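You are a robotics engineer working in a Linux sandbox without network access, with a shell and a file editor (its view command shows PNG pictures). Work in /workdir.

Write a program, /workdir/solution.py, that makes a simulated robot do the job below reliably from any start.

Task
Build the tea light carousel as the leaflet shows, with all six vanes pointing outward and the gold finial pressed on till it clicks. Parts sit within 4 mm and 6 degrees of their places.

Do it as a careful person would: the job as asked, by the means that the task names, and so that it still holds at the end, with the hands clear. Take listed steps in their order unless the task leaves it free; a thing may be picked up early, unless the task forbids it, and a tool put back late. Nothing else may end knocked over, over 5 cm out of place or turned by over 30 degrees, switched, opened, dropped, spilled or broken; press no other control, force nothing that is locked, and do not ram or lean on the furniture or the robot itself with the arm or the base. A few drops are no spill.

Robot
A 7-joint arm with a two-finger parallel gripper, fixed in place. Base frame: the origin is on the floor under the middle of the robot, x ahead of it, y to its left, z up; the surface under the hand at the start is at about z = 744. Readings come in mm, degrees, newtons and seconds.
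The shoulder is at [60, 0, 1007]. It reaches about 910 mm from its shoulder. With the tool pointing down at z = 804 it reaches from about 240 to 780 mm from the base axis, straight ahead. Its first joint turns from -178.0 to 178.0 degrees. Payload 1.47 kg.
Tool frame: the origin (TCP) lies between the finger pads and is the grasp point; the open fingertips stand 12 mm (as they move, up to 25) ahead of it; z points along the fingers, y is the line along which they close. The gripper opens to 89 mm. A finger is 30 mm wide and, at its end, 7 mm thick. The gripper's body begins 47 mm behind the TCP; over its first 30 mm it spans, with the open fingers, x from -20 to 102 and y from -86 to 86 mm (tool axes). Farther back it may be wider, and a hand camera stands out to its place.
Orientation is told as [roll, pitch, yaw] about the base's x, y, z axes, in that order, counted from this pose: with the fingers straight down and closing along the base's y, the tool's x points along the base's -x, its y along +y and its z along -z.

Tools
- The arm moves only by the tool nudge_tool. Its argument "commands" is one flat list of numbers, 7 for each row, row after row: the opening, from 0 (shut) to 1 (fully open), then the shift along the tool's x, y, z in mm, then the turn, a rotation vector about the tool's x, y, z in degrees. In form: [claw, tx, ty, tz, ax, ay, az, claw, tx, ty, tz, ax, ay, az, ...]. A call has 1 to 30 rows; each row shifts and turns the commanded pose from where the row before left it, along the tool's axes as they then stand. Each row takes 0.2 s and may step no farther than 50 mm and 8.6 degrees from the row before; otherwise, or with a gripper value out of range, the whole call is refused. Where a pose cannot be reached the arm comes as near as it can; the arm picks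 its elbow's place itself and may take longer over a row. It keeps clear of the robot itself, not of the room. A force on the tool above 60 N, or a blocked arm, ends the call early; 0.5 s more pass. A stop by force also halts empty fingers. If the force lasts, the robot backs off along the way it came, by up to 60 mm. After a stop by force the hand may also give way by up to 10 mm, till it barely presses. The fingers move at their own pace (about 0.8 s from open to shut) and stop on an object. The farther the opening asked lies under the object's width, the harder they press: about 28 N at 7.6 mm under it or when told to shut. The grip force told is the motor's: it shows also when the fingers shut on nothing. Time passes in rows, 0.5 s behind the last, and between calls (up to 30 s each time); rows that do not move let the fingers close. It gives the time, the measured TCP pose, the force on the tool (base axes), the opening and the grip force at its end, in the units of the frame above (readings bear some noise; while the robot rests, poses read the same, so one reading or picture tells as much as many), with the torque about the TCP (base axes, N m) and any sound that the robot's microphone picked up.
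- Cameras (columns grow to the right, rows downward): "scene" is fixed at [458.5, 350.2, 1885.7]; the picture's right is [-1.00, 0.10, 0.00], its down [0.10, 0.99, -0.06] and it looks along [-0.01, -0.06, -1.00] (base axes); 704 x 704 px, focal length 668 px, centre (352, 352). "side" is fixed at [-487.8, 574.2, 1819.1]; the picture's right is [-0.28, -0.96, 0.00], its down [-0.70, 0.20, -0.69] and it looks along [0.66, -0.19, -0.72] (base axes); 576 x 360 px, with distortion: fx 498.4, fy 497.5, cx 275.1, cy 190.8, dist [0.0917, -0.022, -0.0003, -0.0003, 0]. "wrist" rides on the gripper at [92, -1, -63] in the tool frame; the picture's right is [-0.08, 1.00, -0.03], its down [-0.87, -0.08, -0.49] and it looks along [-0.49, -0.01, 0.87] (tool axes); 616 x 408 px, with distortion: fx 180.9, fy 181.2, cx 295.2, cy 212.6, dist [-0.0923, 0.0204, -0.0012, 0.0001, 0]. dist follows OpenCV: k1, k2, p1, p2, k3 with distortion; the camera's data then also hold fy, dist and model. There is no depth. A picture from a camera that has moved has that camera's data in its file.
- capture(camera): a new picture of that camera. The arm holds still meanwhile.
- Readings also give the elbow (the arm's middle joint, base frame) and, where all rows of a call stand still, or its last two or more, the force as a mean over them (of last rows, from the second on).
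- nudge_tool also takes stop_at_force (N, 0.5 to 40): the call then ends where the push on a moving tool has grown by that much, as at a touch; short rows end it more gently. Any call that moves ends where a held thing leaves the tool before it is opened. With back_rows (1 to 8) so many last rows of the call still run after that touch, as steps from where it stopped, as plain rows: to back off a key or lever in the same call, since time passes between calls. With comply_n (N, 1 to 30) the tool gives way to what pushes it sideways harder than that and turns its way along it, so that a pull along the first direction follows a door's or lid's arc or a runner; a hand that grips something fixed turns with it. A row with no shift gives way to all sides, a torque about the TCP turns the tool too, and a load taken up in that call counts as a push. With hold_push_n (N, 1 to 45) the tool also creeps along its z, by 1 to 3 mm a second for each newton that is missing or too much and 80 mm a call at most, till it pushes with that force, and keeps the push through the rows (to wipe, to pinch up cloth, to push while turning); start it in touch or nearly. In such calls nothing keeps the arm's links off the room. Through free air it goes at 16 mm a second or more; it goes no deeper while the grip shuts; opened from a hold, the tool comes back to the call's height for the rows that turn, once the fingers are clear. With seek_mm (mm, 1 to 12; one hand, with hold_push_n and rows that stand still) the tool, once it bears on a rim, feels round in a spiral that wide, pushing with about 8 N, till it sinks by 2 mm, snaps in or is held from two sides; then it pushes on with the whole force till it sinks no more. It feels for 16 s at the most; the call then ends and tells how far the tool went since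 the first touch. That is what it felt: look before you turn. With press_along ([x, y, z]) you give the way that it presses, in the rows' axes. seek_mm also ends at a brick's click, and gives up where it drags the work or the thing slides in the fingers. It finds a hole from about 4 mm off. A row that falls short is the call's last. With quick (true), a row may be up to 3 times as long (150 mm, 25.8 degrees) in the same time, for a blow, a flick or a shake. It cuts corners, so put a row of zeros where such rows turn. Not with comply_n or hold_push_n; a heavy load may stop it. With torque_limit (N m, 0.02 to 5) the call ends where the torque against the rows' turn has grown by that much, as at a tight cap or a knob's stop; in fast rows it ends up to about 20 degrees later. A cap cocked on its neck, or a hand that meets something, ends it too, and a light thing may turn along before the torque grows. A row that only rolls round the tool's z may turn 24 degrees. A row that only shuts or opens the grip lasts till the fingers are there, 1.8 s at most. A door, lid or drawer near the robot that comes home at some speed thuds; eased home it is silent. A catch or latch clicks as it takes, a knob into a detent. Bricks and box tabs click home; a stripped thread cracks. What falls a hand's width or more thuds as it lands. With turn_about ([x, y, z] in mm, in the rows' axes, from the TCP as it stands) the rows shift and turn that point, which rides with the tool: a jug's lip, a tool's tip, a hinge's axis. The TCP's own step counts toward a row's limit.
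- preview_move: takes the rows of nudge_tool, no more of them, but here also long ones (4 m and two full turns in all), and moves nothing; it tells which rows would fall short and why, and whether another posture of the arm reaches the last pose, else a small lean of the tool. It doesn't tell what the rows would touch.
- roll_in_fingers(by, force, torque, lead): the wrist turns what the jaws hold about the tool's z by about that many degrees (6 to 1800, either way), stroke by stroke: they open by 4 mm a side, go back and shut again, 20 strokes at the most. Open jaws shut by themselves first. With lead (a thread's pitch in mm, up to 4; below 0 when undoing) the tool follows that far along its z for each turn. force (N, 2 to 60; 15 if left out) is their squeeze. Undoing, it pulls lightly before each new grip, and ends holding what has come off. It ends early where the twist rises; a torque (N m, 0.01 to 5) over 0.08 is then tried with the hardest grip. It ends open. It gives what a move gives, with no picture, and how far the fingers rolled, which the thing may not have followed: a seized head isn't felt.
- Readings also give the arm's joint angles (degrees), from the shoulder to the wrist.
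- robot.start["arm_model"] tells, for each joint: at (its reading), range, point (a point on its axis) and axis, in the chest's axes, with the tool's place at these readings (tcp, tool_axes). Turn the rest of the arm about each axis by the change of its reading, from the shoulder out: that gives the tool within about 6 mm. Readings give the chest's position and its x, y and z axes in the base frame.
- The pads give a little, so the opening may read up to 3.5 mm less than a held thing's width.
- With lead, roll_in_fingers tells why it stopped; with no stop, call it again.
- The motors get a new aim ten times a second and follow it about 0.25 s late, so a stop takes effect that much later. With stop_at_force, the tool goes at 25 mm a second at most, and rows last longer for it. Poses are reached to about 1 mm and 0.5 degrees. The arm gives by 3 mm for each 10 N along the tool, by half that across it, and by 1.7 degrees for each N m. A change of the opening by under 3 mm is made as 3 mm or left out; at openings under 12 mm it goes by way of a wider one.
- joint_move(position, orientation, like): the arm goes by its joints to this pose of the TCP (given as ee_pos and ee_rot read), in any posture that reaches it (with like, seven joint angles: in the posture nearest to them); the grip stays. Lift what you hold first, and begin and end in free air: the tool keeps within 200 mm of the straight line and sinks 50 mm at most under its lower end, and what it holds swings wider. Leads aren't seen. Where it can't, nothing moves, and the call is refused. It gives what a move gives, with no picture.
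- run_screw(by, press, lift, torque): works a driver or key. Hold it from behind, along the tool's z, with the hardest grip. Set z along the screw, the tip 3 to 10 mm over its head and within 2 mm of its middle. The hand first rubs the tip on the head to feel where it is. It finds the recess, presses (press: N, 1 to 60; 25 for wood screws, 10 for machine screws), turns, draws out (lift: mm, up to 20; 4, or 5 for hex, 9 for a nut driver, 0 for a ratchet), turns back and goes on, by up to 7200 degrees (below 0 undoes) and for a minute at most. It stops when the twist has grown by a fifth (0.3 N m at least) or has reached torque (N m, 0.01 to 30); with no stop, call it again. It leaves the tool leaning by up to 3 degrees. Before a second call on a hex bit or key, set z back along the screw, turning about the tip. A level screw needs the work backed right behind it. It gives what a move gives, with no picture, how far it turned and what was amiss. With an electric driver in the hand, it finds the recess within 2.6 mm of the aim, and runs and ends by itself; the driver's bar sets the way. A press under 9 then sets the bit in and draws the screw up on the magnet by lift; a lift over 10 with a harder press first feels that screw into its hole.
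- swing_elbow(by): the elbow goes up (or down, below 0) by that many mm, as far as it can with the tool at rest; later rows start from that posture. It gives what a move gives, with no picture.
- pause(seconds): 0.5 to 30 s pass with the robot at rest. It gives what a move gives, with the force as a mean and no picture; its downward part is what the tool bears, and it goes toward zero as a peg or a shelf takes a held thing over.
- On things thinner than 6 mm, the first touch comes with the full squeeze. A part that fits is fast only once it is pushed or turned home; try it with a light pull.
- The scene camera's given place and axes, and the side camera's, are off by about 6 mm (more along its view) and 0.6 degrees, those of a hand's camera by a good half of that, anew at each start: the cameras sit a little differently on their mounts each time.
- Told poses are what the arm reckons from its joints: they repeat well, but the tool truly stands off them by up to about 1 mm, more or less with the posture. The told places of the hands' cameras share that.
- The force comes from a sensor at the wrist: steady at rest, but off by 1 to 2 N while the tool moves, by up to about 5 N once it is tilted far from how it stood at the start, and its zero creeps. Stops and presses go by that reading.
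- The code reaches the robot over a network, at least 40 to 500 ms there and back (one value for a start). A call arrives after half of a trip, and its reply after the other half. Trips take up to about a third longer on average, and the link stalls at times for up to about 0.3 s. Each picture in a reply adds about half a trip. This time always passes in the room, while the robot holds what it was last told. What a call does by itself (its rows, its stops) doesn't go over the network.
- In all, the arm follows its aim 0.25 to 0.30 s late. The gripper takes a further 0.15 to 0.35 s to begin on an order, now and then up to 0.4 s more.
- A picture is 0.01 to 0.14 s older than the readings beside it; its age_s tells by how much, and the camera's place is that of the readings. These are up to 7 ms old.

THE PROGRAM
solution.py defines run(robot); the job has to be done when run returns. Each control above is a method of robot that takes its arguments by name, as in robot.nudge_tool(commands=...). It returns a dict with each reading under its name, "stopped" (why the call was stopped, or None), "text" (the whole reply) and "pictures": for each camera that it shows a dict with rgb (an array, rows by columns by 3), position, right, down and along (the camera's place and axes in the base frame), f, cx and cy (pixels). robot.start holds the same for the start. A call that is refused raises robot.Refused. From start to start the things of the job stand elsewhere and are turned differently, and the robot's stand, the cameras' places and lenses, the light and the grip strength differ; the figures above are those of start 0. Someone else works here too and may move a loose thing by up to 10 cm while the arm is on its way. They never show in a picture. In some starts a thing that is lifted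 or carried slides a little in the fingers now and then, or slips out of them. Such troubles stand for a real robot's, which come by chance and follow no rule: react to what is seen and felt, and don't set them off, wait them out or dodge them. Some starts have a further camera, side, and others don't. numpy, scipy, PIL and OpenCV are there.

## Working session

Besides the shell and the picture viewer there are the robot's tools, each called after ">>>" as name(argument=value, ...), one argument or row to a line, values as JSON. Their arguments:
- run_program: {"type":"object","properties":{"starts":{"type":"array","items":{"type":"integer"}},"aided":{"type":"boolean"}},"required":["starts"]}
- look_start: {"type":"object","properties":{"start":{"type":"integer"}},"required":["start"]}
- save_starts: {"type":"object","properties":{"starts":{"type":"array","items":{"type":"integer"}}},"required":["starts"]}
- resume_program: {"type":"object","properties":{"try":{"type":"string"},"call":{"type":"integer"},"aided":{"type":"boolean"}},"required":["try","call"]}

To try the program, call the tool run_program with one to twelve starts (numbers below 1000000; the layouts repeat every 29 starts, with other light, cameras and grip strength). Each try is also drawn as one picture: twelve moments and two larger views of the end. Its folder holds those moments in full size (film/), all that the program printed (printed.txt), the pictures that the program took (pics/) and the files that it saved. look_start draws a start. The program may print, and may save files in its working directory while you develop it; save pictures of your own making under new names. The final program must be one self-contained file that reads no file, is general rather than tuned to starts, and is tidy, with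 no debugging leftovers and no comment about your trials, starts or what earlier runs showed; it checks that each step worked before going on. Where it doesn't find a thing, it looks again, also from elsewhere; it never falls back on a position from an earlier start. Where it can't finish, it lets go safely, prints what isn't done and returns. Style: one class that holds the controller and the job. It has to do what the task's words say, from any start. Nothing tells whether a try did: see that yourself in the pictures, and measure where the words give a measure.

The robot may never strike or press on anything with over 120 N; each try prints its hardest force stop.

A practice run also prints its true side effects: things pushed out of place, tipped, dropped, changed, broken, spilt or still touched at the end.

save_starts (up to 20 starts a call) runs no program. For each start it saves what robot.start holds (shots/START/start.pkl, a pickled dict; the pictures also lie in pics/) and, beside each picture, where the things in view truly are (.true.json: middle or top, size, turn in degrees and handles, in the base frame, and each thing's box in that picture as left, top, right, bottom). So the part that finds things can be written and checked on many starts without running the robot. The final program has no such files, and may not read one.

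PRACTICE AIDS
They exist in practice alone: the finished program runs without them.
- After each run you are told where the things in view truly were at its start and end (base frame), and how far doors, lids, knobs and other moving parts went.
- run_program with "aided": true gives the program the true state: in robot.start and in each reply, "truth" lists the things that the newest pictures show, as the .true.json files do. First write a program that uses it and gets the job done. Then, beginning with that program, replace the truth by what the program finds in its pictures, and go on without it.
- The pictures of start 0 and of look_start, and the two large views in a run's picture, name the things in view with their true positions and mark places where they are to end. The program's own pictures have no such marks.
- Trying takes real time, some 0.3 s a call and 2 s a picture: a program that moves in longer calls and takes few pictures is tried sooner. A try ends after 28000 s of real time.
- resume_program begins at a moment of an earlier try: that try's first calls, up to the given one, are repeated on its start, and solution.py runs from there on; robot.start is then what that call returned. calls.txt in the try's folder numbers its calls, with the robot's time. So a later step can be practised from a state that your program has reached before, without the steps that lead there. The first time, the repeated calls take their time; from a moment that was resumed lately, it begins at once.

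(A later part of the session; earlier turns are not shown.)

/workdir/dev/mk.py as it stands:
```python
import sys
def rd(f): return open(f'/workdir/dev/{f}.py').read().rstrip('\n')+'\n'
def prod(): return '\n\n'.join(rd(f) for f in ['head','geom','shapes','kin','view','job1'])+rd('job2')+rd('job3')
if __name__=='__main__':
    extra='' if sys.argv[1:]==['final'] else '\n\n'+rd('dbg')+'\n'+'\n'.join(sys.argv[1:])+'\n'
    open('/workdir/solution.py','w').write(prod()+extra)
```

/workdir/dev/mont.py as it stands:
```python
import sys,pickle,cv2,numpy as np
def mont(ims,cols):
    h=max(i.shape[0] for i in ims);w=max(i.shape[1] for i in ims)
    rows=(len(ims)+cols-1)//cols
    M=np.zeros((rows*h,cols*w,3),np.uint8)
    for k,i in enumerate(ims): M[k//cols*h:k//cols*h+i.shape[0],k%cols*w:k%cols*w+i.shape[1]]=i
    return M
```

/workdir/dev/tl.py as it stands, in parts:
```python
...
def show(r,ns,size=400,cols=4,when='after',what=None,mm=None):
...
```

View /workdir/runs/013_start0/film.png

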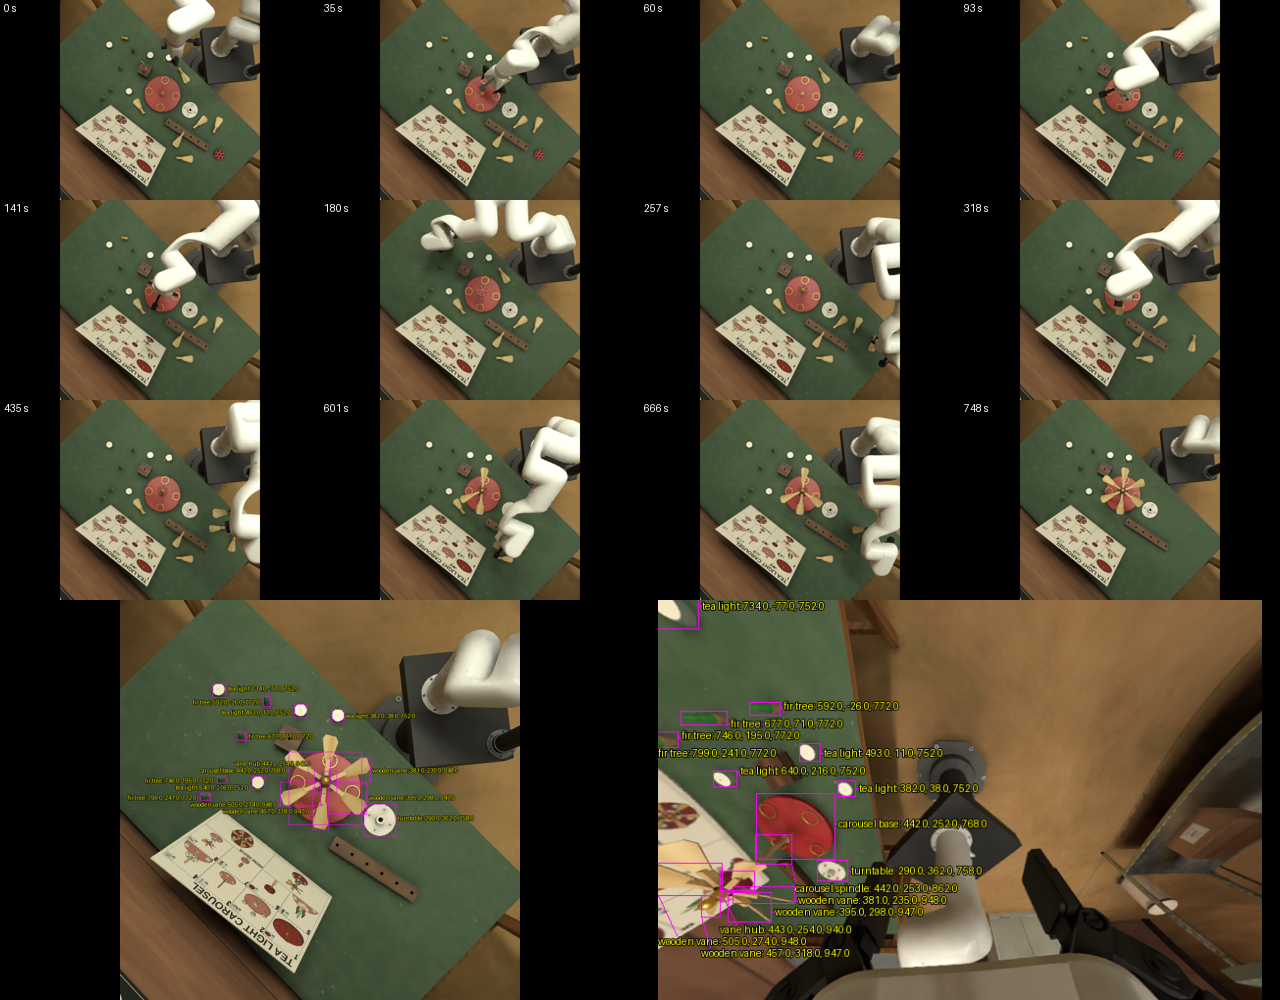

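```bash
cd /workdir && ./dev/p 013_start0 | sed -n '/^119 /,/^232 /p' | cut -c1-170 | grep -v "touch \[\]" | sed 's/  */ /g'; ./dev/x "
R=Run((13,0));print([(n,e['by']) for n,e in R.L.items() if 135<n<225])
show((13,0),[145,150,152,154,160,162,170,172],mm=45)"
```

```text
119 225s ===== vane
119 225s plan True inf cpu 0.5
119 225s plan False 5.18 az 119 z [ 0.07 -0.16 -0.98] gc 4.2 cpu 0.2
123 232s recognise vane {} True 1.06 [328. 112. 763.] [0.4 0.19 0. ] 0.86
123 232s plan True inf cpu 0.5
123 232s plan False 4.89 az 119 z [ 0.07 -0.16 -0.98] gc 4.2 cpu 0.1
126 238s feel True off [-0.11 -0.12 -0.19] F [-0.5, 0.3, 0.7]
127 240s fingers 0.0 12.0 28.0 F [0.6, 0.4, 2.5]
131 253s feel True off [-0.14 0.32 0.46] F [-0.6, 0.7, 0.6]
132 255s fingers 21.06 20.9 0.0 F [-0.5, 0.6, 0.9]
133 257s ===== vane
133 257s plan True 6.34 az 57 z [-0.42 0.4 -0.81] gc 2.6 cpu 1.3
136 263s recognise vane {} True 0.921 [165. 506. 763.] [ 0.46 -0.95 1.93] 0.86
136 263s plan True 4.95 az 57 z [-0.24 0.35 -0.91] gc 2.6 cpu 1.6
139 268s recognise vane {} True 0.91 [165. 505. 763.] [ 0.48 -0.31 0. ] 0.86
139 268s plan True 4.92 az 56 z [-0.23 0.35 -0.91] gc 2.6 cpu 1.5
142 274s feel True off [0.26 0.09 0.56] F [0.7, 0.7, 0.5]
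143 276s fingers 0.0 10.8 27.9 F [0.7, 0.6, 0.4]
145 279s inhand False [ 0.19 -0.66 0.02] [-0.58 0.1 0.76] w 10.8
150 290s bearer [-0.36 -0.97 1.34] [ 0.22 -0.1 -0.05] tilt [-0.07 -0.5 ]
152 292s inhand True [ 4.02 -0.54 -3.25] [ 0.54 0.66 -0.47] w 10.8
155 296s feel False off [ 0.73 0.75 16.94] F [0.2, 0.5, 1.5]
158 300s inhand False [-0.75 0.33 -0.44] [-0.91 -0.07 -1.04] w 10.8
160 302s inhand True [ 2.72 -0.24 -1.46] [-2.12 0.77 1.19] w 10.8
163 306s feel False off [ 0.25 0.1 18.98] F [-0.1, 0.4, 1.1]
165 309s feel False off [ 0.49 -0.45 18.98] F [-0.1, 0.7, 1.5]
167 313s feel False off [ 0.31 0.44 18.08] F [-0.3, 0.3, 1.7]
170 316s inhand False [-0.5 -0.24 -0.41] [ 1.2 0.09 -0.18] w 10.8
170 316s bearer [-0.27 0.12 3.88] [ 0.75 -0.11 0.93] tilt [ 0.06 -0.9 ]
172 318s bearer [ 0.56 1.65 -2.44] [-0.12 -0.15 -0.63] tilt [-0.1 -0.78]
174 320s bearer [ 0.29 1.04 -1.54] [-1.65 0.37 -0.06] tilt [0.26 0.87]
175 322s feel False off [-0.14 0.59 18.91] F [-0.7, -0.2, 1.3]
177 326s feel False off [ 0.77 0.51 18.71] F [-0.3, 0.6, 1.5]
179 329s feel False off [-0.2 0.36 19.21] F [-0.1, 0.6, 2.2]
181 333s feel False off [-0.36 -0.76 18.71] F [-0.3, 0.0, 1.6]
vane (6 to go): the vane did not go in.
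183 337s feel True off [-0.04 0.6 -0.81] F [-0.1, 0.7, -0.1]
188 355s feel False off [ 0.76 -0.29 6.1 ] F [-1.4, 0.2, 1.4]
189 356s fingers 17.79 17.6 0.0 F [-1.6, 0.5, 0.8]
195 370s survey {}
195 370s ===== vane
195 370s plan True 7.36 az 33 z [-0.22 0.54 -0.81] gc 2.6 cpu 1.1
198 380s recognise vane {} True 0.87 [277. 469. 763.] [ 0.23 -1.1 1.93] 0.86
198 380s plan True 5.18 az 33 z [-0.08 0.42 -0.91] gc 2.6 cpu 1.7
201 386s recognise vane {} True 0.86 [277. 468. 763.] [ 0.23 -0.33 0. ] 0.86
201 386s plan True 5.15 az 32 z [-0.07 0.42 -0.91] gc 2.6 cpu 1.6
204 393s feel True off [ 0.17 -0.09 0.41] F [0.1, 0.7, 0.4]
205 394s fingers 0.0 10.8 27.8 F [0.2, 0.8, 0.1]
207 397s inhand False [ 0.33 -0.37 0.08] [-0.04 0.19 0.64] w 10.8
211 407s bearer [-0.11 0.43 0.49] [ 0.23 -0.02 2.21] tilt [0.21 0.65]
215 411s inhand True [-4.28 -0.14 3.63] [-0.4 -0.33 0.81] w 10.8
216 414s feel False off [ 0.92 0.64 10.33] F [-0.6, 0.7, 1.2]
219 418s inhand True [ 4.91 0.13 -4.15] [-0.56 0.54 -0.63] w 10.8
219 418s bearer [-0.72 -1.35 0.38] [ 0.29 -0.06 -0.11] tilt [0.25 0.45]
221 420s inhand True [ 5.25 -0.47 -4.69] [0.06 1.32 0. ] w 10.8
vane (6 to go): the hub is not where it was.
224 425s feel True off [-0.42 0.21 0. ] F [-0.6, 0.9, 0.1]
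228 441s feel False off [0.77 0.34 6.24] F [-1.9, 0.7, 1.3]
229 443s fingers 17.79 17.6 0.0 F [-1.9, 0.8, 0.9]
235 457s survey {}
235 457s ===== vane
235 457s plan True 3.34 az 1 z [-0.14 -0.49 -0.86] gc 1.6 cpu 1.6
239 470s recognise vane {} True 1.05 [132. 385. 763.] [ 0.41 -0.79 0. ] 0.86
239 470s plan True 3.15 az 1 z [-0.14 -0.49 -0.86] gc 1.6 cpu 1.6
242 477s feel True off [ 0.34 0.31 -0.07] F [-1.8, 0.5, 0.4]
243 478s fingers 0.0 10.8 28.0 F [-1.9, 0.8, 0.8]
245 481s inhand False [ 0.69 -0.63 -0.23] [-1.7 0.16 0.28] w 10.8
249 488s bearer [ 1.38 2.09 -0.49] [-0.12 0.12 -0.46] tilt [0.35 0.49]
254 497s feel True off [0.54 0.17 0.79] F [-0.6, 0.3, 0.4]
255 498s fingers 14.65 14.8 0.0 F [-0.5, 0.6, 0.2]
257 501s seat 0.55 [ 1.54 -1.21 -0.41] [0.25 0.2 0.38]
257 501s ===== vane
257 501s plan True 5.12 az 0 z [-0.15 -0.49 -0.86] gc 1.6 cpu 1.6
260 509s recognise vane {} True 1.02 [ 90. 485. 763.] [-0.57 -0.32 0. ] 0.86
260 509s plan True 5.0 az 0 z [-0.15 -0.49 -0.86] gc 1.6 cpu 1.6
263 516s feel True off [ 0.55 -0.18 0.07] F [-1.9, 0.5, 0.9]
264 517s fingers 0.0 10.8 28.2 F [-1.9, 0.4, 1.2]
266 520s inhand False [ 0.79 0.13 -0.31] [-1.07 0.37 -0.35] w 10.4
270 528s inhand False [ 0.23 -0.27 -0.06] [-1.03 -0.16 0.12] w 10.4
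270 528s bearer [ 0.94 -0.42 0.3 ] [ 0.02 0.33 -0.09] tilt [0.7 0.49]
275 536s feel True off [0.29 0.42 0.95] F [-0.5, 0.5, 1.5]
276 538s fingers 14.65 14.8 0.0 F [-0.8, 0.6, 0.4]
278 540s seat 0.73 [ 0.47 -0.32 -0.33] [-0.52 2.94 0.08]
278 540s ===== vane
278 540s plan True 7.41 az 74 z [ 0.42 -0.28 -0.86] gc 1.6 cpu 1.3
281 547s recognise vane {} True 1.04 [ 46. 537. 763.] [ 0.23 -0.5 0. ] 0.86
281 547s plan True 7.29 az 74 z [ 0.43 -0.28 -0.86] gc 1.6 cpu 1.3
284 554s feel True off [ 0.33 0.55 -0.23] F [-1.9, 0.0, 0.4]
285 555s fingers 0.0 10.8 28.2 F [-1.8, 0.1, 0.7]
287 558s inhand False [ 0.68 -0.2 0.25] [-0.86 -0.23 -0.19] w 10.8
292 570s bearer [-0.21 -0.78 -0.5 ] [0.2 0.04 1.35] tilt [1.75 0.59]
294 572s bearer [0.06 0.37 0.05] [0.25 0.23 0.99] tilt [1.98 0.37]
297 578s feel True off [0.05 0.27 0.84] F [-0.5, 0.5, 2.0]
298 580s fingers 14.65 14.8 0.0 F [-0.8, 0.5, 0.4]
300 582s seat 0.75 [0.57 1.04 1.07] [-0.76 1.3 0.46]
300 582s ===== vane
300 582s plan True 8.62 az 51 z [-0.02 -0.03 -1. ] gc 2.4 cpu 0.6
303 591s recognise vane {} True 0.9 [342. 487. 776.] [-0.18 -0.39 0.01] 0.999
303 591s plan True 8.1 az 52 z [-0.02 -0.03 -1. ] gc 2.4 cpu 0.6
306 596s feel True off [ 0.15 0.01 -0.03] F [-0.4, 0.5, 0.4]
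307 598s fingers 0.0 10.8 27.7 F [-0.6, 0.2, 0.6]
313 609s bearer [ 0.61 -0.08 0.26] [ 0.29 -0.04 2.22] tilt [2.06 0.08]
315 611s bearer [-0.1 0.05 -0.02] [-0.21 0.44 -1.93] tilt [2.5 0.21]
318 617s feel True off [0.09 0.35 0.68] F [-0.5, 0.4, 0.9]
319 618s fingers 14.65 14.8 0.1 F [-0.5, 0.2, 0.6]
321 621s seat 0.73 [ 1.59 -0.12 -1.61] [-0.62 3.93 -0.12]
321 621s ===== vane
321 621s plan True inf cpu 0.1
321 621s plan False 12.91 az 119 z [-0.25 -0.14 -0.96] gc 2.8 cpu 0.1
324 626s recognise vane {} True 0.969 [565. 355. 763.] [-0.05 0.63 0. ] 0.86
324 626s plan True inf cpu 0.1
324 626s plan False 12.83 az 119 z [-0.25 -0.14 -0.96] gc 2.8 cpu 0.1
327 631s feel True off [ 0.18 0.09 -0.06] F [-0.6, 0.7, 0.9]
328 632s fingers 0.0 10.8 27.6 F [-0.1, 1.3, 3.3]
332 647s feel True off [0.14 0.39 0.32] F [-1.4, 0.4, 0.7]
333 648s fingers 18.81 18.8 0.0 F [-1.4, 0.1, 0.8]
334 651s ===== vane
334 651s plan True 11.71 az 180 z [-0.15 -0.48 -0.86] gc 1.9 cpu 1.1
337 655s recognise vane {} True 0.83 [ 84. 489. 763.] [ 0.12 1.86 -0. ] 0.86
337 655s plan True 11.67 az -180 z [-0.15 -0.48 -0.86] gc 1.9 cpu 1.1
340 662s feel True off [ 0.11 0.08 -0.27] F [-1.9, 0.5, 0.9]
341 663s fingers 0.0 10.8 27.8 F [-1.7, 0.3, 0.9]
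348 677s bearer [-0.3 -0.19 -0.73] [-0.36 -0.4 -0.35] tilt [2.49 0.89]
353 684s feel False off [ 0.96 0.13 13.91] F [-0.8, 0.7, 1.3]
356 687s bearer [-0.53 0.6 0.44] [-0.06 -0.06 0.75] tilt [1.5 1.91]
361 695s feel True off [0.29 0.27 1.03] F [-0.5, 1.1, 1.7]
362 697s fingers 14.65 14.8 0.0 F [-0.7, 0.6, 0.2]
364 700s seat 0.46 [ 0.88 -0.42 0.48] [0.23 3.63 0.92]
364 700s ===== vane
364 700s plan True 13.74 az -17 z [ 0.41 0.4 -0.82] gc 2.6 cpu 0.7
367 706s recognise vane {} True 0.86 [394. 633. 763.] [ 0.31 -0.76 -0. ] 0.86
367 706s plan True 13.59 az -17 z [ 0.41 0.4 -0.82] gc 2.6 cpu 0.8
370 712s feel True off [-0.24 0.44 0.14] F [-0.4, 0.3, 0.1]
371 713s fingers 0.0 10.8 28.2 F [-0.4, 0.3, -0.2]
378 727s bearer [-1.88 -0.39 0.03] [-0.02 0.15 -0.56] tilt [1.36 1.83]
380 729s bearer [-0.12 0.21 0.77] [-0.33 -0.41 -0.21] tilt [0.95 2.16]
382 731s bearer [-0. 0.12 0.12] [-0.34 -0.46 1.07] tilt [0.45 2.51]
383 736s feel True off [-0.3 0.31 0.42] F [-0.3, 1.4, 0.3]
384 737s fingers 14.65 14.4 0.0 F [-0.4, 1.5, 0.2]
386 739s seat 0.6 [ 0.69 -0.61 0.99] [-0.05 3.8 0.14]
END None cpu 65 real 718
[(136, 'approach'), (139, 'approach'), (141, 'grip'), (145, 'place'), (150, 'place'), (152, 'place'), (154, 'place'), (158, 'place'), (160, 'place'), (162, 'place'), (170, 'place'), (172, 'place'), (174, 'place'), (195, 'overviews'), (198, 'approach'), (201, 'approach'), (203, 'grip'), (207, 'place'), (211, 'place'), (213, 'place'), (215, 'place'), (219, 'place'), (221, 'place'), (223, 'place')]
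```

View /workdir/v/a.png

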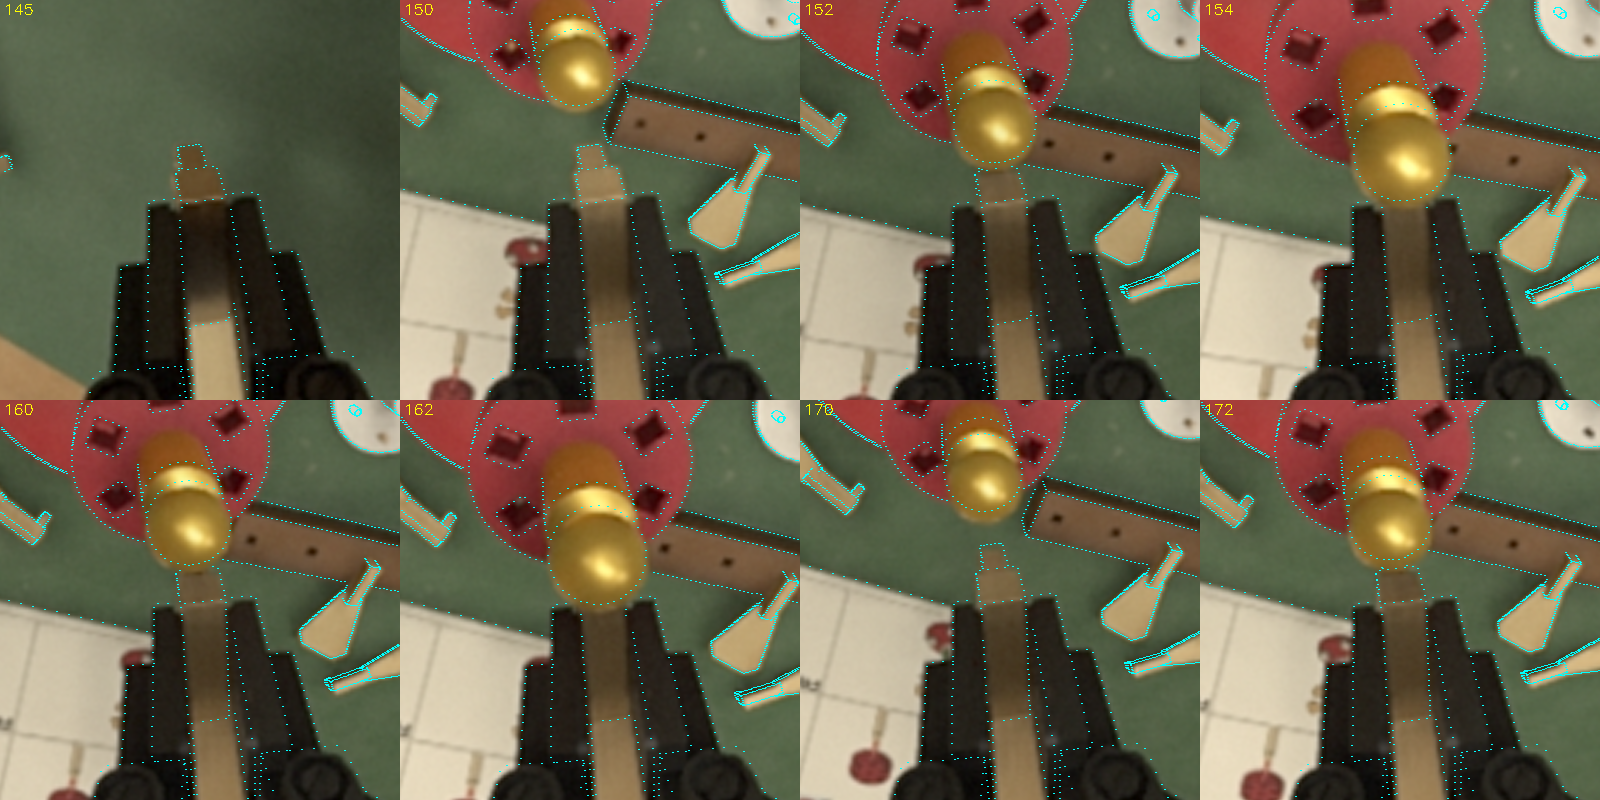

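```bash
cd /workdir && ./dev/x "
R=Run((13,0));ims=[]
for n in [241,305,283,203,245,309,253,257]:
    j,v=R.at(n,'after');items=[(t.kind.shape,j.tool@j.in_hand if t is j.held else t.pose) for t in j.things]+v.robot
    p=j.tool@j.in_hand if j.held else min(j.all('vane'),key=lambda t:np.linalg.norm(t.pose.p-j.tool.p)).pose
    pt=p([15,0,0]);im=overlay(v,items,v.project(pt),32*v.pixels_per_mm(pt),400);cv2.putText(im,str(n),(3,14),0,0.5,(0,255,255));ims.append(im)
cv2.imwrite('v/a.png',mont(ims,4))"
```

```text
(no output)
```

View /workdir/v/a.png

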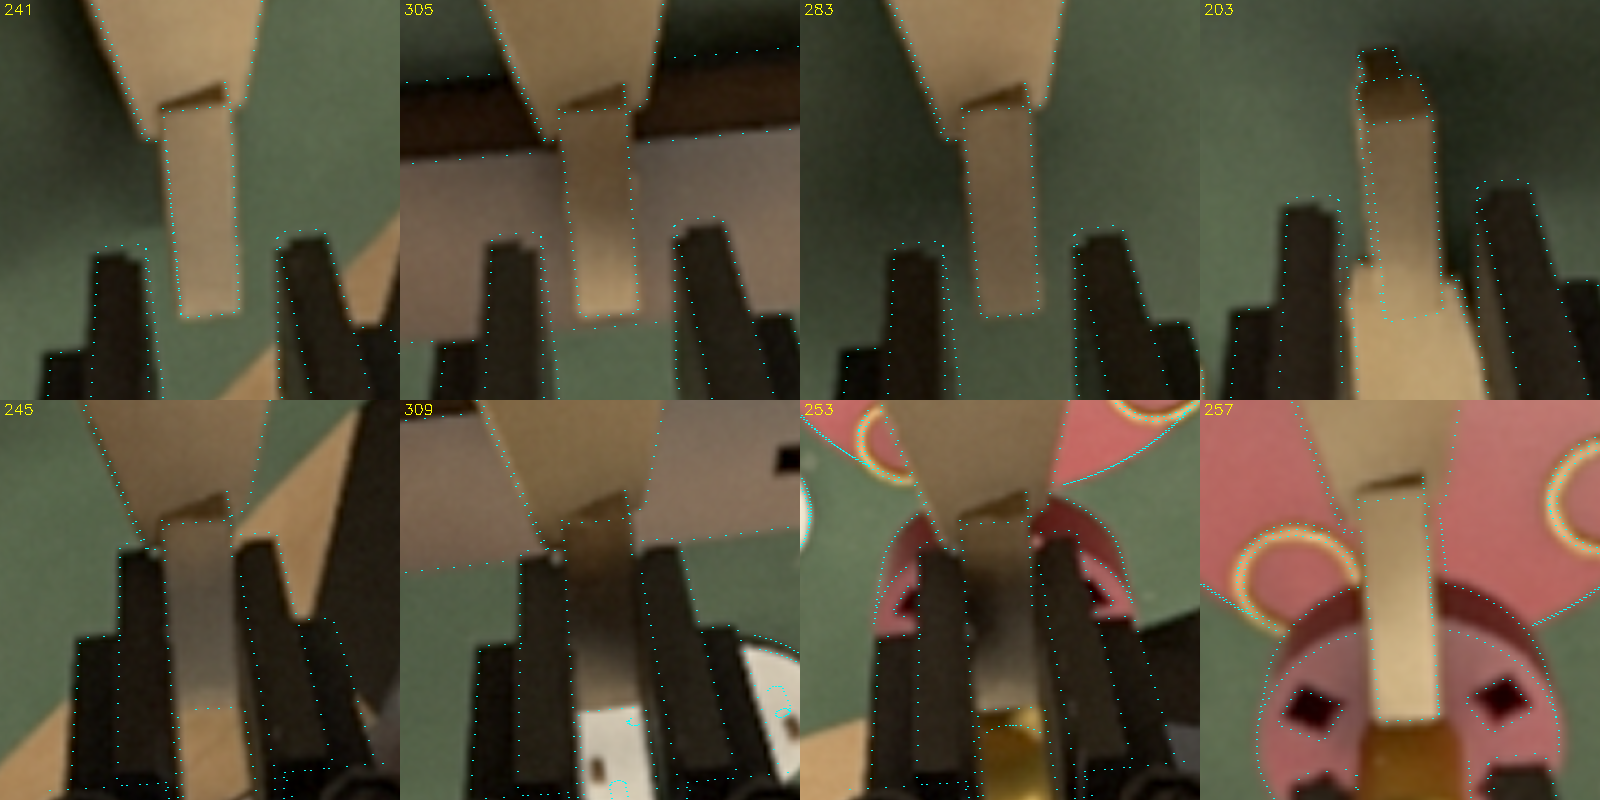

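```bash
cd /workdir && ./dev/p 013_start1 | sed -n '/^54 /,/^75 /p;/^152 /,/^162 /p' | cut -c1-170 | grep -v "touch \[\]" | sed 's/  */ /g'; ./dev/p 013_start3 | sed -n '/^208 /,/^226 /p' | cut -c1-170 | grep -v "touch \[\]" | sed 's/  */ /g'; ./dev/x "
ims=[]
for r,a,b in (((13,1),60,72),((13,1),153,170),((13,3),214,250)): print([(n,e['by']) for n,e in Run(r).L.items() if a<n<b])
"
```

```text
54 93s seat 0.78 [ 0.12 0.35 -2.45] [-0.23 0.15 -0.69]
54 93s ===== hub
54 93s plan True 2.63 az 44 z [ 0.4 0.39 -0.83] gc 0.8 cpu 0.1
56 99s travel [ 35. 64. 23. 55. -36. 31. 20.] planned [48. 62. -1. 57. -2. 27. 5.]
57 99s recognise hub {} True 1.04 [624. 605. 743.] [-0.11 -1.9 0. ] 1.0
57 99s recognise vane {'reach': 12} False 0.03 [592. 414. 761.] [0. 0. 0.] 0.86
57 99s plan True 2.51 az 41 z [ 0.42 0.37 -0.83] gc 0.8 cpu 0.1
60 104s feel True off [0.36 0.21 0.54] F [0.6, 0.3, 0.1]
61 106s fingers 0.0 56.4 27.5 F [0.4, 0.3, 0.1]
hub (1 to go): the spindle is not where it was.
68 118s feel True off [ 0.31 -0.54 -0.22] F [-0.3, 0.6, -0.8]
71 128s feel True off [ 0.86 -0.18 0.15] F [0.1, 0.3, -0.2]
72 129s fingers 65.97 65.5 0.1 F [-0.1, 0.5, 0.0]
77 139s survey {}
77 139s ===== hub
77 139s plan True 1.32 az -68 z [-0. -0. -1.] gc 0.0 cpu 0.5
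80 147s recognise hub {} True 1.04 [ 571. -206. 743.] [0.01 1.2 0.01] 1.0
80 147s plan True 1.34 az -75 z [-0. 0. -1.] gc 0.0 cpu 0.5
83 152s feel True off [ 0.29 -0.41 -0.08] F [0.1, 0.2, -0.1]
84 154s fingers 0.0 55.9 27.8 F [0.0, 0.3, -0.3]
94 168s bearer [-0.2 -0.24 -0.65] [0.03 0.01 0. ] tilt [-0.11 -0.3 ]
95 172s feel False off [ 0.73 -0.01 4.23] F [0.0, 0.8, 0.5]
96 173s fingers 60.97 61.2 0.1 F [0.2, 0.6, 0.0]
98 176s seat 0.76 [ 0.08 -2.18 3.2 ] [0.32 0.07 0.23]
98 176s ===== finial
98 176s plan True 10.06 az 8 z [-0.6 -0.09 -0.8 ] gc 1.6 cpu 0.5
101 181s recognise finial {} True 1.07 [284. -37. 753.] [ 1.47 2.06 -0. ] -0.0
101 181s plan True 9.9 az 7 z [-0.6 -0.07 -0.8 ] gc 1.6 cpu 0.5
104 186s feel True off [-0.27 -0.44 -0.01] F [-0.2, 0.7, 0.0]
105 187s fingers 0.0 19.7 28.4 F [-0.2, 0.8, 0.1]
116 205s feel True off [-0.24 -0.04 0.15] F [0.0, 0.7, -0.2]
117 206s fingers 24.54 24.0 0.0 F [0.0, 0.7, -0.1]
119 208s seat 0.74 [0.51 0.49 2.65] [ 0.1 -1.44 0.24]
122 218s feel False off [0.14 0.09 4.46] F [0.0, 1.0, 0.6]
 ! 125 ['heard: snap'] [-0.6, 0.7, 26.4]
126 226s ===== vane
126 226s plan True 6.7 az 103 z [-0.63 -0.14 -0.76] gc 2.2 cpu 1.1
130 234s recognise vane {} True 0.949 [338. 240. 761.] [ 1.5 -0.65 1.97] 0.86
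130 234s plan True 4.06 az -84 z [-0.4 0.12 -0.91] gc 2.3 cpu 1.7
134 245s recognise vane {} True 1.07 [339. 240. 761.] [0.57 0.29 0. ] 0.86
134 245s plan True 3.48 az -85 z [-0.4 0.12 -0.91] gc 2.3 cpu 1.9
137 251s feel True off [-0.09 -0.34 -0.16] F [-0.3, 0.5, -0.1]
138 253s fingers 0.0 10.8 28.2 F [-0.4, 0.3, 0.0]
148 267s inhand False [-0.07 0.73 0.14] [ 0.36 -0.24 -0.52] w 10.8
149 271s feel True off [-0.04 0.51 0.5 ] F [0.0, 0.6, 0.1]
150 272s fingers 15.98 16.1 0.1 F [0.0, 0.4, -0.2]
152 274s seat 0.45 [ 2.03 -0.86 -1.87] [ 2.29 -3.28 -0.78]
152 274s seat 0.45 [ 2.03 -0.86 -1.87] [ 2.29 -3.28 -0.78]
152 274s ===== vane
152 274s ===== vane
152 274s plan True 6.05 az -19 z [ 0.3 0.41 -0.86] gc 2.2 cpu 1.2
152 274s plan True 6.05 az -19 z [ 0.3 0.41 -0.86] gc 2.2 cpu 1.2
155 281s recognise vane {} True 0.65 [ 591. -108. 761.] [4.66 5.53 0. ] 0.86
155 281s recognise vane {} True 0.65 [ 591. -108. 761.] [4.66 5.53 0. ] 0.86
155 281s plan True 5.88 az -17 z [ 0.29 0.42 -0.86] gc 2.2 cpu 1.1
155 281s plan True 5.88 az -17 z [ 0.29 0.42 -0.86] gc 2.2 cpu 1.1
158 287s feel True off [ 0.29 -0.62 -0.32] F [0.0, 0.7, -0.1]
158 287s feel True off [ 0.29 -0.62 -0.32] F [0.0, 0.7, -0.1]
159 288s fingers 0.0 0.0 23.0 F [-0.1, 0.7, -0.1]
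159 288s fingers 0.0 0.0 23.0 F [-0.1, 0.7, -0.1]
160 290s fingers 16.82 16.8 0.0 F [0.0, 0.7, -0.1]
160 290s fingers 16.82 16.8 0.0 F [0.0, 0.7, -0.1]
vane (5 to go): the fingers missed the vane.
vane (5 to go): the fingers missed the vane.
161 292s feel True off [ 0.68 -0.53 0.6 ] F [0.0, 0.8, -0.5]
161 292s feel True off [ 0.68 -0.53 0.6 ] F [0.0, 0.8, -0.5]
164 298s survey {}
164 298s survey {}
164 298s ===== vane
164 298s ===== vane
164 298s plan True 6.02 az -9 z [ 0.23 0.45 -0.86] gc 2.2 cpu 1.1
164 298s plan True 6.02 az -9 z [ 0.23 0.45 -0.86] gc 2.2 cpu 1.1
167 306s recognise vane {} True 0.7 [ 591. -106. 761.] [-8.39 -4.57 -0. ] 0.86
167 306s recognise vane {} True 0.7 [ 591. -106. 761.] [-8.39 -4.57 -0. ] 0.86
167 306s plan True 5.87 az -15 z [ 0.27 0.43 -0.86] gc 2.2 cpu 1.2
167 306s plan True 5.87 az -15 z [ 0.27 0.43 -0.86] gc 2.2 cpu 1.2
170 311s feel True off [-0.2 -0.06 -0.48] F [0.3, 0.6, 0.0]
170 311s feel True off [-0.2 -0.06 -0.48] F [0.3, 0.6, 0.0]
171 313s fingers 0.0 0.0 22.9 F [0.1, 0.5, 0.0]
171 313s fingers 0.0 0.0 22.9 F [0.1, 0.5, 0.0]
172 314s fingers 16.82 16.8 0.1 F [0.2, 0.7, 0.0]
172 314s fingers 16.82 16.8 0.1 F [0.2, 0.7, 0.0]
vane (5 to go): the fingers missed the vane.
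vane (5 to go): the fingers missed the vane.
173 317s feel True off [-0.06 -0.61 0.89] F [0.5, 0.8, 0.0]
173 317s feel True off [-0.06 -0.61 0.89] F [0.5, 0.8, 0.0]
177 323s survey {}
177 323s survey {}
177 323s ===== vane
177 323s ===== vane
177 323s plan True 6.02 az -9 z [ 0.23 0.46 -0.86] gc 2.2 cpu 1.1
177 323s plan True 6.02 az -9 z [ 0.23 0.46 -0.86] gc 2.2 cpu 1.1
180 332s recognise vane {} True 0.7 [ 590. -106. 761.] [-8.3 -4.57 0. ] 0.86
180 332s recognise vane {} True 0.7 [ 590. -106. 761.] [-8.3 -4.57 0. ] 0.86
180 332s plan True 5.87 az -15 z [ 0.27 0.43 -0.86] gc 2.2 cpu 1.2
180 332s plan True 5.87 az -15 z [ 0.27 0.43 -0.86] gc 2.2 cpu 1.2
183 338s feel True off [ 0.6 -0.8 0.33] F [0.3, 0.1, -0.1]
183 338s feel True off [ 0.6 -0.8 0.33] F [0.3, 0.1, -0.1]
184 339s fingers 0.0 0.0 22.4 F [0.3, -0.1, -0.1]
184 339s fingers 0.0 0.0 22.4 F [0.3, -0.1, -0.1]
185 340s fingers 16.82 16.8 0.1 F [0.0, 0.4, -0.1]
185 340s fingers 16.82 16.8 0.1 F [0.0, 0.4, -0.1]
vane (5 to go): the fingers missed the vane.
vane (5 to go): the fingers missed the vane.
186 343s feel True off [-0.07 -0.94 0.16] F [0.0, 0.5, -0.5]
186 343s feel True off [-0.07 -0.94 0.16] F [0.0, 0.5, -0.5]
190 349s survey {}
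190 349s survey {}
190 349s ===== vane
190 349s ===== vane
190 349s plan True 6.02 az -9 z [ 0.23 0.46 -0.86] gc 2.2 cpu 1.1
190 349s plan True 6.02 az -9 z [ 0.23 0.46 -0.86] gc 2.2 cpu 1.1
193 358s recognise vane {} True 0.7 [ 590. -106. 761.] [-8.82 -4.37 0. ] 0.86
193 358s recognise vane {} True 0.7 [ 590. -106. 761.] [-8.82 -4.37 0. ] 0.86
193 358s plan True 5.88 az -15 z [ 0.27 0.43 -0.86] gc 2.2 cpu 1.2
193 358s plan True 5.88 az -15 z [ 0.27 0.43 -0.86] gc 2.2 cpu 1.2
196 364s feel True off [-0.24 -0.59 0.45] F [-0.3, 0.4, -0.3]
196 364s feel True off [-0.24 -0.59 0.45] F [-0.3, 0.4, -0.3]
197 365s fingers 0.0 0.0 22.6 F [-0.1, 0.5, -0.3]
197 365s fingers 0.0 0.0 22.6 F [-0.1, 0.5, -0.3]
198 366s fingers 16.82 16.8 0.0 F [0.0, 0.6, -0.4]
198 366s fingers 16.82 16.8 0.0 F [0.0, 0.6, -0.4]
vane (5 to go): the fingers missed the vane.
vane (5 to go): the fingers missed the vane.
199 369s feel True off [-0.75 -0.64 0.2 ] F [0.6, 0.4, -0.6]
199 369s feel True off [-0.75 -0.64 0.2 ] F [0.6, 0.4, -0.6]
203 376s survey {}
203 376s survey {}
Not done: vane (5 to go) and the steps after it.
Not done: vane (5 to go) and the steps after it.
END vane (5 to go) cpu 50 real 336
END vane (5 to go) cpu 50 real 336
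208 396s recognise vane {} True 1.07 [-49. 514. 750.] [ 0.24 -0.11 -0. ] 0.86
208 396s recognise turntable {'reach': 12} False 0.14 [101. 470. 732.] [0. 0. 0.] 1.0
208 396s plan True 8.77 az 46 z [ 0.24 -0.45 -0.86] gc 1.6 cpu 0.9
211 402s feel True off [-0.11 0.5 -0.3 ] F [-0.4, 0.2, 0.6]
212 404s fingers 0.0 10.8 25.4 F [-0.7, 0.1, 1.0]
214 406s inhand False [ 0.46 -0.46 -0.03] [-1.36 0.67 0.26] w 10.8
218 414s bearer [-0.97 0.1 -0.48] [ -0.86 -0.86 -30.55] tilt [1.74 1.38]
vane (2 to go): the hub is not where it was.
221 420s feel True off [0.07 0.33 0.16] F [-0.2, 0.2, 0.3]
224 430s feel True off [-0.2 0.27 0.25] F [-0.2, 0.1, 0.9]
225 431s fingers 16.72 16.8 0.1 F [-0.5, 0.0, 0.8]
230 441s survey {}
230 441s ===== vane
230 441s plan True 10.47 az 0 z [-0.1 -0.66 -0.75] gc 2.4 cpu 0.8
233 449s recognise vane {} True 1.01 [519. 127. 750.] [ 1.24 -0.66 1.95] 0.86
233 449s recognise block {'reach': 12} False 0.46 [492. 267. 732.] [0. 0. 0.] 1.0
233 449s plan True 8.53 az -4 z [-0.31 -0.48 -0.82] gc 2.3 cpu 0.9
236 454s recognise vane {} True 1.05 [519. 126. 750.] [-0.16 -0.35 -0.01] 0.86
236 454s recognise block {'reach': 12} False 0.42 [492. 267. 732.] [0. 0. 0.] 1.0
236 454s plan True 8.48 az -4 z [-0.31 -0.48 -0.82] gc 2.3 cpu 0.9
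239 460s feel True off [-0.32 -0.01 0.1 ] F [-0.6, 0.5, 0.9]
240 461s fingers 0.0 10.8 25.7 F [-0.6, 0.2, 1.0]
242 464s inhand False [0.63 0.07 0.04] [-0.3 0.45 -0.03] w 10.8
vane (2 to go): the hub is not where it was.
247 475s feel True off [ 0.06 -0.28 -0.53] F [-0.1, 0.1, 0.8]
250 484s feel True off [-0.23 -0.17 -0.25] F [-0.4, 0.2, 1.2]
251 486s fingers 16.72 16.8 0.1 F [-0.3, 0.2, 1.3]
256 496s survey {}
256 496s ===== vane
256 496s plan True 10.47 az -0 z [-0.1 -0.66 -0.75] gc 2.4 cpu 0.8
259 504s recognise vane {} True 1.02 [519. 127. 750.] [ 1.14 -0.81 1.95] 0.86
259 504s recognise block {'reach': 12} False 0.48 [492. 267. 732.] [0. 0. 0.] 1.0
259 504s plan True 8.53 az -5 z [-0.32 -0.48 -0.82] gc 2.3 cpu 0.9
262 509s recognise vane {} True 1.06 [519. 127. 750.] [-0.02 0.25 -0. ] 0.86
262 509s recognise block {'reach': 12} False 0.43 [492. 267. 732.] [0. 0. 0.] 1.0
262 509s plan True 8.48 az -5 z [-0.32 -0.48 -0.82] gc 2.3 cpu 0.9
265 515s feel True off [ 0.13 -0.09 0.24] F [-0.4, 0.5, 1.1]
266 516s fingers 0.0 10.8 26.2 F [-0.3, 0.5, 1.3]
268 519s inhand False [0.54 0.22 0.01] [-1.07 0.51 0.35] w 10.8
vane (2 to go): the hub is not where it was.
273 530s feel True off [0.44 0.3 0.84] F [-0.2, -0.1, 0.9]
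276 539s feel True off [0.17 0.72 0.5 ] F [-0.4, 0.4, 1.1]
277 541s fingers 16.72 16.8 0.1 F [-0.3, 0.3, 1.0]
281 549s survey {}
Not done: vane (2 to go) and the steps after it.
END vane (2 to go) cpu 48 real 497
[(63, 'place'), (67, 'place')]
[(155, 'approach'), (157, 'grip'), (164, 'overviews'), (167, 'approach'), (169, 'grip')]
[(218, 'place'), (220, 'place'), (230, 'overviews'), (233, 'approach'), (236, 'approach'), (238, 'grip'), (242, 'place'), (246, 'place')]
```

```bash
cd /workdir && cat >> dev/tl.py <<'E'
def many(specs,size=400,cols=4):
    """specs: (run,start,n,what,mm[,when])"""
    ims=[]
    for r,st,n,what,mm,*w in specs:
        show((r,st),[n],size,what=what,mm=mm,when=w[0] if w else 'after');ims.append(cv2.imread('/workdir/v/a.png'))
    cv2.imwrite('/workdir/v/a.png',mont(ims,min(cols,len(ims))))
E
./dev/x "many([(13,1,54,'spindle',130),(13,1,67,'spindle',130),(13,1,155,'vane',70),(13,1,164,'vane',90),(13,3,218,'hub',50,'before'),(13,3,218,'hub',50),(13,3,192,'hub',50),(13,3,149,'hub',50)])"
```

```text
(no output)
```

View /workdir/v/a.png

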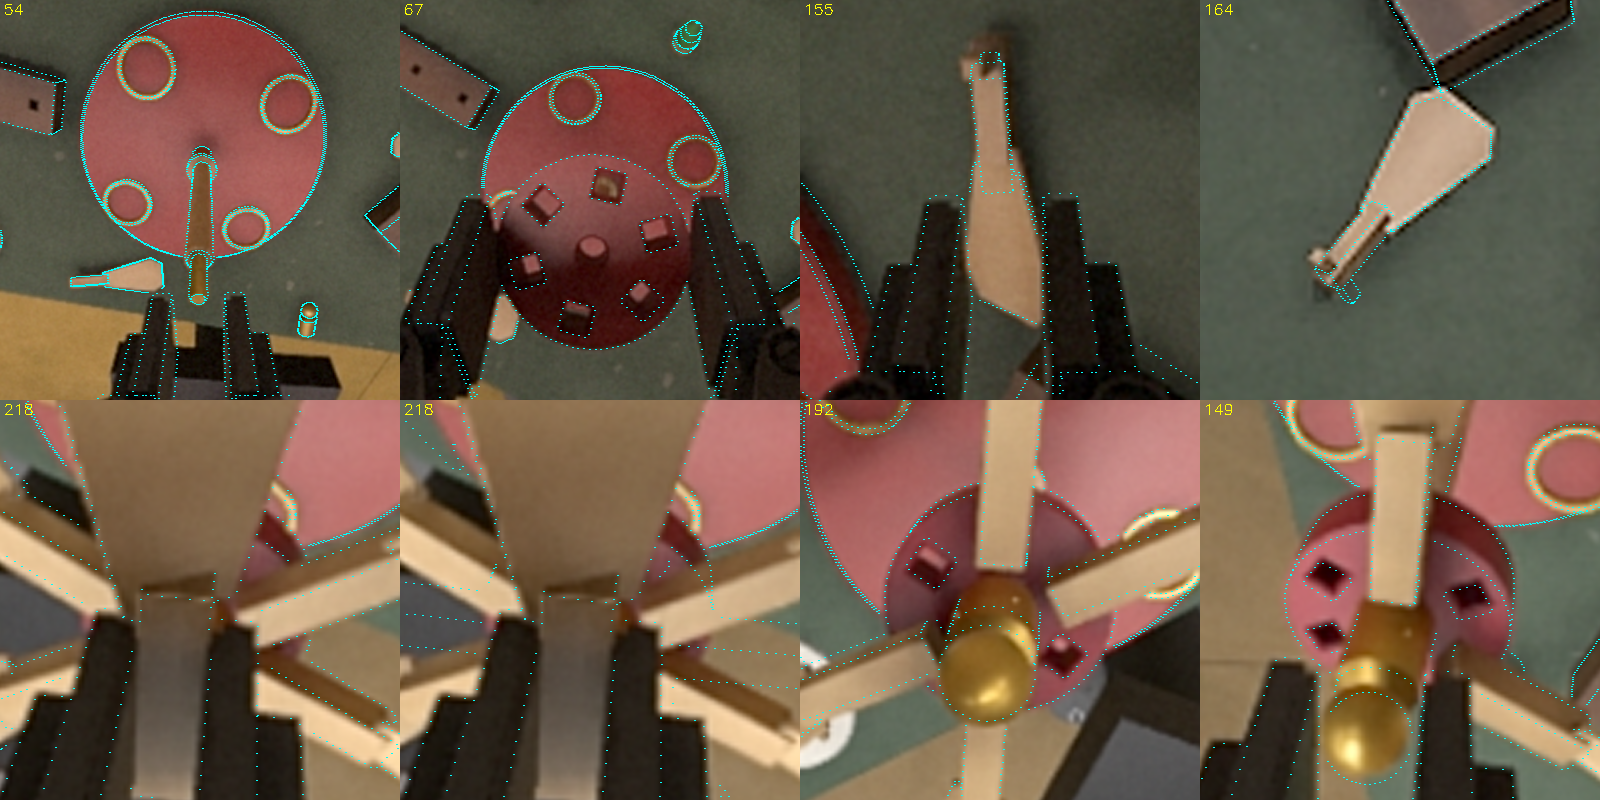

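```bash
cd /workdir && ls shots shots/1 shots/1/pics; python3 - <<'E'
import json,glob,collections
d=json.load(open(glob.glob('/workdir/shots/1/pics/*scene*.true.json')[0]))
print(json.dumps(d)[:700])
E
cat dev/t3.py
```

```text
shots:
0
1
10
11
12
13
14
15
16
17
18
19
2
3
4
5
6
7
8
9

shots/1:
pics
start.pkl

shots/1/pics:
000_scene.json
000_scene.png
000_scene.true.json
000_side.json
000_side.png
000_side.true.json
000_wrist.json
000_wrist.png
000_wrist.true.json
{"time_s": 0.0, "things": [{"name": "carousel base", "centre": [492.0, 111.0, 767.0], "size": [220.0, 220.0, 49.0], "yaw": -98.0, "tilt": 0, "foot_top_z": [742.0, 791.0], "box": [321, 302, 425, 402]}, {"name": "tea light", "centre": [298.0, -192.0, 750.0], "size": [37.0, 37.0, 16.0], "yaw": -135.0, "tilt": 0, "foot_top_z": [742.0, 758.0], "box": [277, 218, 294, 235]}, {"name": "tea light", "centre": [429.0, -369.0, 750.0], "size": [37.0, 37.0, 16.0], "yaw": -98.0, "tilt": 0, "foot_top_z": [742.0, 758.0], "box": [180, 236, 199, 254]}, {"name": "tea light", "centre": [421.0, -276.0, 750.0], "size": [37.0, 37.0, 16.0], "yaw": -154.0, "tilt": 0, "foot_top_z": [742.0, 758.0], "box": [219, 248, 23
exec(open('/workdir/dev/tl.py').read())
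import time
class R: pass
ims=[];W={}
for i in range(20):
    t0=time.time()
    r=R();r.start=pickle.load(open(f'shots/{i}/start.pkl','rb'));j=Carousel(r);v=View(r.start['pictures']['scene'])
    hid=j.hidden_by_robot(v,j.joints);found=[];j.read_table(v,hid,found);j.things=found
    im=v.rgb[:,:,::-1].astype(np.uint8).copy();im[hid]//=2
    pk=j.parking_places()[0];h2=j.hidden_by_robot(v,j.arm.solve(pk.p,pk.R)[0][0]);im[h2,0]=160
    for t in found:
        k=t.kind
        for q in v.project(t.pose(k.shape.edges[k.shape.seen_edges(t.pose,v),0])): im[int(round(q[1])),int(round(q[0]))]=(255,255,0)
    print(i,'%.1fs'%(time.time()-t0),{k.name:k.count-len(j.all(k.name)) for k in j.kinds.values() if k.count!=len(j.all(k.name))},[(t.name,round(t.pose.R[2,2],2)) for t in found if t.pose.R[2,2]<0.7 and t.name!='finial' or t.name=='finial' and t.pose.R[2,2]>0.5])
    ims.append(im);W[i]=[(t.name,t.pose.p,t.pose.R) for t in found]
pickle.dump((ims,W),open('/tmp/t3.pkl','wb'))
```

>>> save_starts(
  starts=[29,30,31,32,33,34,35,36,37,38,39,40,41,42,43,44,45,46,47,48],
)

```text
shots/29: start.pkl, pics/000_scene.true.json, pics/000_wrist.true.json, pics/000_side.true.json
shots/30: start.pkl, pics/000_scene.true.json, pics/000_wrist.true.json, pics/000_side.true.json
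shots/31: start.pkl, pics/000_scene.true.json, pics/000_wrist.true.json, pics/000_side.true.json
shots/32: start.pkl, pics/000_scene.true.json, pics/000_wrist.true.json, pics/000_side.true.json
shots/33: start.pkl, pics/000_scene.true.json, pics/000_wrist.true.json, pics/000_side.true.json
shots/34: start.pkl, pics/000_scene.true.json, pics/000_wrist.true.json, pics/000_side.true.json
shots/35: start.pkl, pics/000_scene.true.json, pics/000_wrist.true.json, pics/000_side.true.json
shots/36: start.pkl, pics/000_scene.true.json, pics/000_wrist.true.json, pics/000_side.true.json
shots/37: start.pkl, pics/000_scene.true.json, pics/000_wrist.true.json, pics/000_side.true.json
shots/38: start.pkl, pics/000_scene.true.json, pics/000_wrist.true.json, pics/000_side.true.json
shots/39: start.pkl, pics/000_scene.true.json, pics/000_wrist.true.json, pics/000_side.true.json
shots/40: start.pkl, pics/000_scene.true.json, pics/000_wrist.true.json, pics/000_side.true.json
shots/41: start.pkl, pics/000_scene.true.json, pics/000_wrist.true.json, pics/000_side.true.json
shots/42: start.pkl, pics/000_scene.true.json, pics/000_wrist.true.json, pics/000_side.true.json
shots/43: start.pkl, pics/000_scene.true.json, pics/000_wrist.true.json, pics/000_side.true.json
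shots/44: start.pkl, pics/000_scene.true.json, pics/000_wrist.true.json, pics/000_side.true.json
shots/45: start.pkl, pics/000_scene.true.json, pics/000_wrist.true.json, pics/000_side.true.json
shots/46: start.pkl, pics/000_scene.true.json, pics/000_wrist.true.json, pics/000_side.true.json
shots/47: start.pkl, pics/000_scene.true.json, pics/000_wrist.true.json, pics/000_side.true.json
shots/48: start.pkl, pics/000_scene.true.json, pics/000_wrist.true.json, pics/000_side.true.json
```

```bash
cd /workdir && python3 - <<'E'
import json,glob,collections
C=collections.defaultdict(list)
for i in list(range(20))+list(range(29,49)):
    seen={}
    for f in glob.glob(f'/workdir/shots/{i}/pics/*.true.json'):
        for t in json.load(open(f))['things']: seen[(t['name'],tuple(t['centre']))]=t
    for t in seen.values(): C[(t['name'],t.get('tilt'))].append(i)
    if i in (1,30,3,32): print(i,[(t['name'][-5:],[int(c) for c in t['centre'][:2]],t['size'][0]) for t in list(seen.values())[:7]])
for k in sorted(C,key=str): print(k,len(C[k]),C[k] if len(C[k])<15 else '')
E
./dev/x "
ims=[cv2.resize(cv2.imread(f'shots/{i}/pics/000_scene.png'),(640,640)) for i in (1,30)];cv2.imwrite('v/a.png',mont(ims,2))"
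```

```text
1 [(' base', [492, 111], 220.0), ('light', [298, -192], 37.0), ('light', [429, -369], 37.0), ('light', [421, -276], 37.0), ('light', [601, -405], 37.0), ('indle', [449, -111], 24.0), ('table', [387, 374], 96.0)]
3 [(' base', [273, 329], 218.0), ('light', [452, 183], 37.0), ('light', [517, 405], 37.0), ('light', [627, 448], 37.0), ('light', [759, 125], 37.0), ('indle', [494, 267], 23.0), ('table', [101, 470], 95.0)]
30 [(' base', [492, 111], 220.0), ('light', [298, -192], 37.0), ('light', [429, -369], 37.0), ('light', [421, -276], 37.0), ('light', [601, -405], 37.0), ('indle', [449, -111], 24.0), ('table', [387, 374], 96.0)]
32 [(' base', [273, 329], 218.0), ('light', [452, 183], 37.0), ('light', [517, 405], 37.0), ('light', [627, 448], 37.0), ('light', [758, 126], 37.0), ('indle', [494, 267], 23.0), ('table', [100, 470], 95.0)]
('carousel base', 0) 40 
('carousel spindle', 0) 40 
('fir tree', 0) 160 
('tea light', 0) 160 
('turntable', 0) 40 
('vane hub', 0) 40 
('wooden vane', 2) 21 
('wooden vane', 3) 1 [43]
('wooden vane', 30) 127 
('wooden vane', 40) 11 [2, 3, 4, 12, 15, 19, 29, 33, 39, 40, 48]
```

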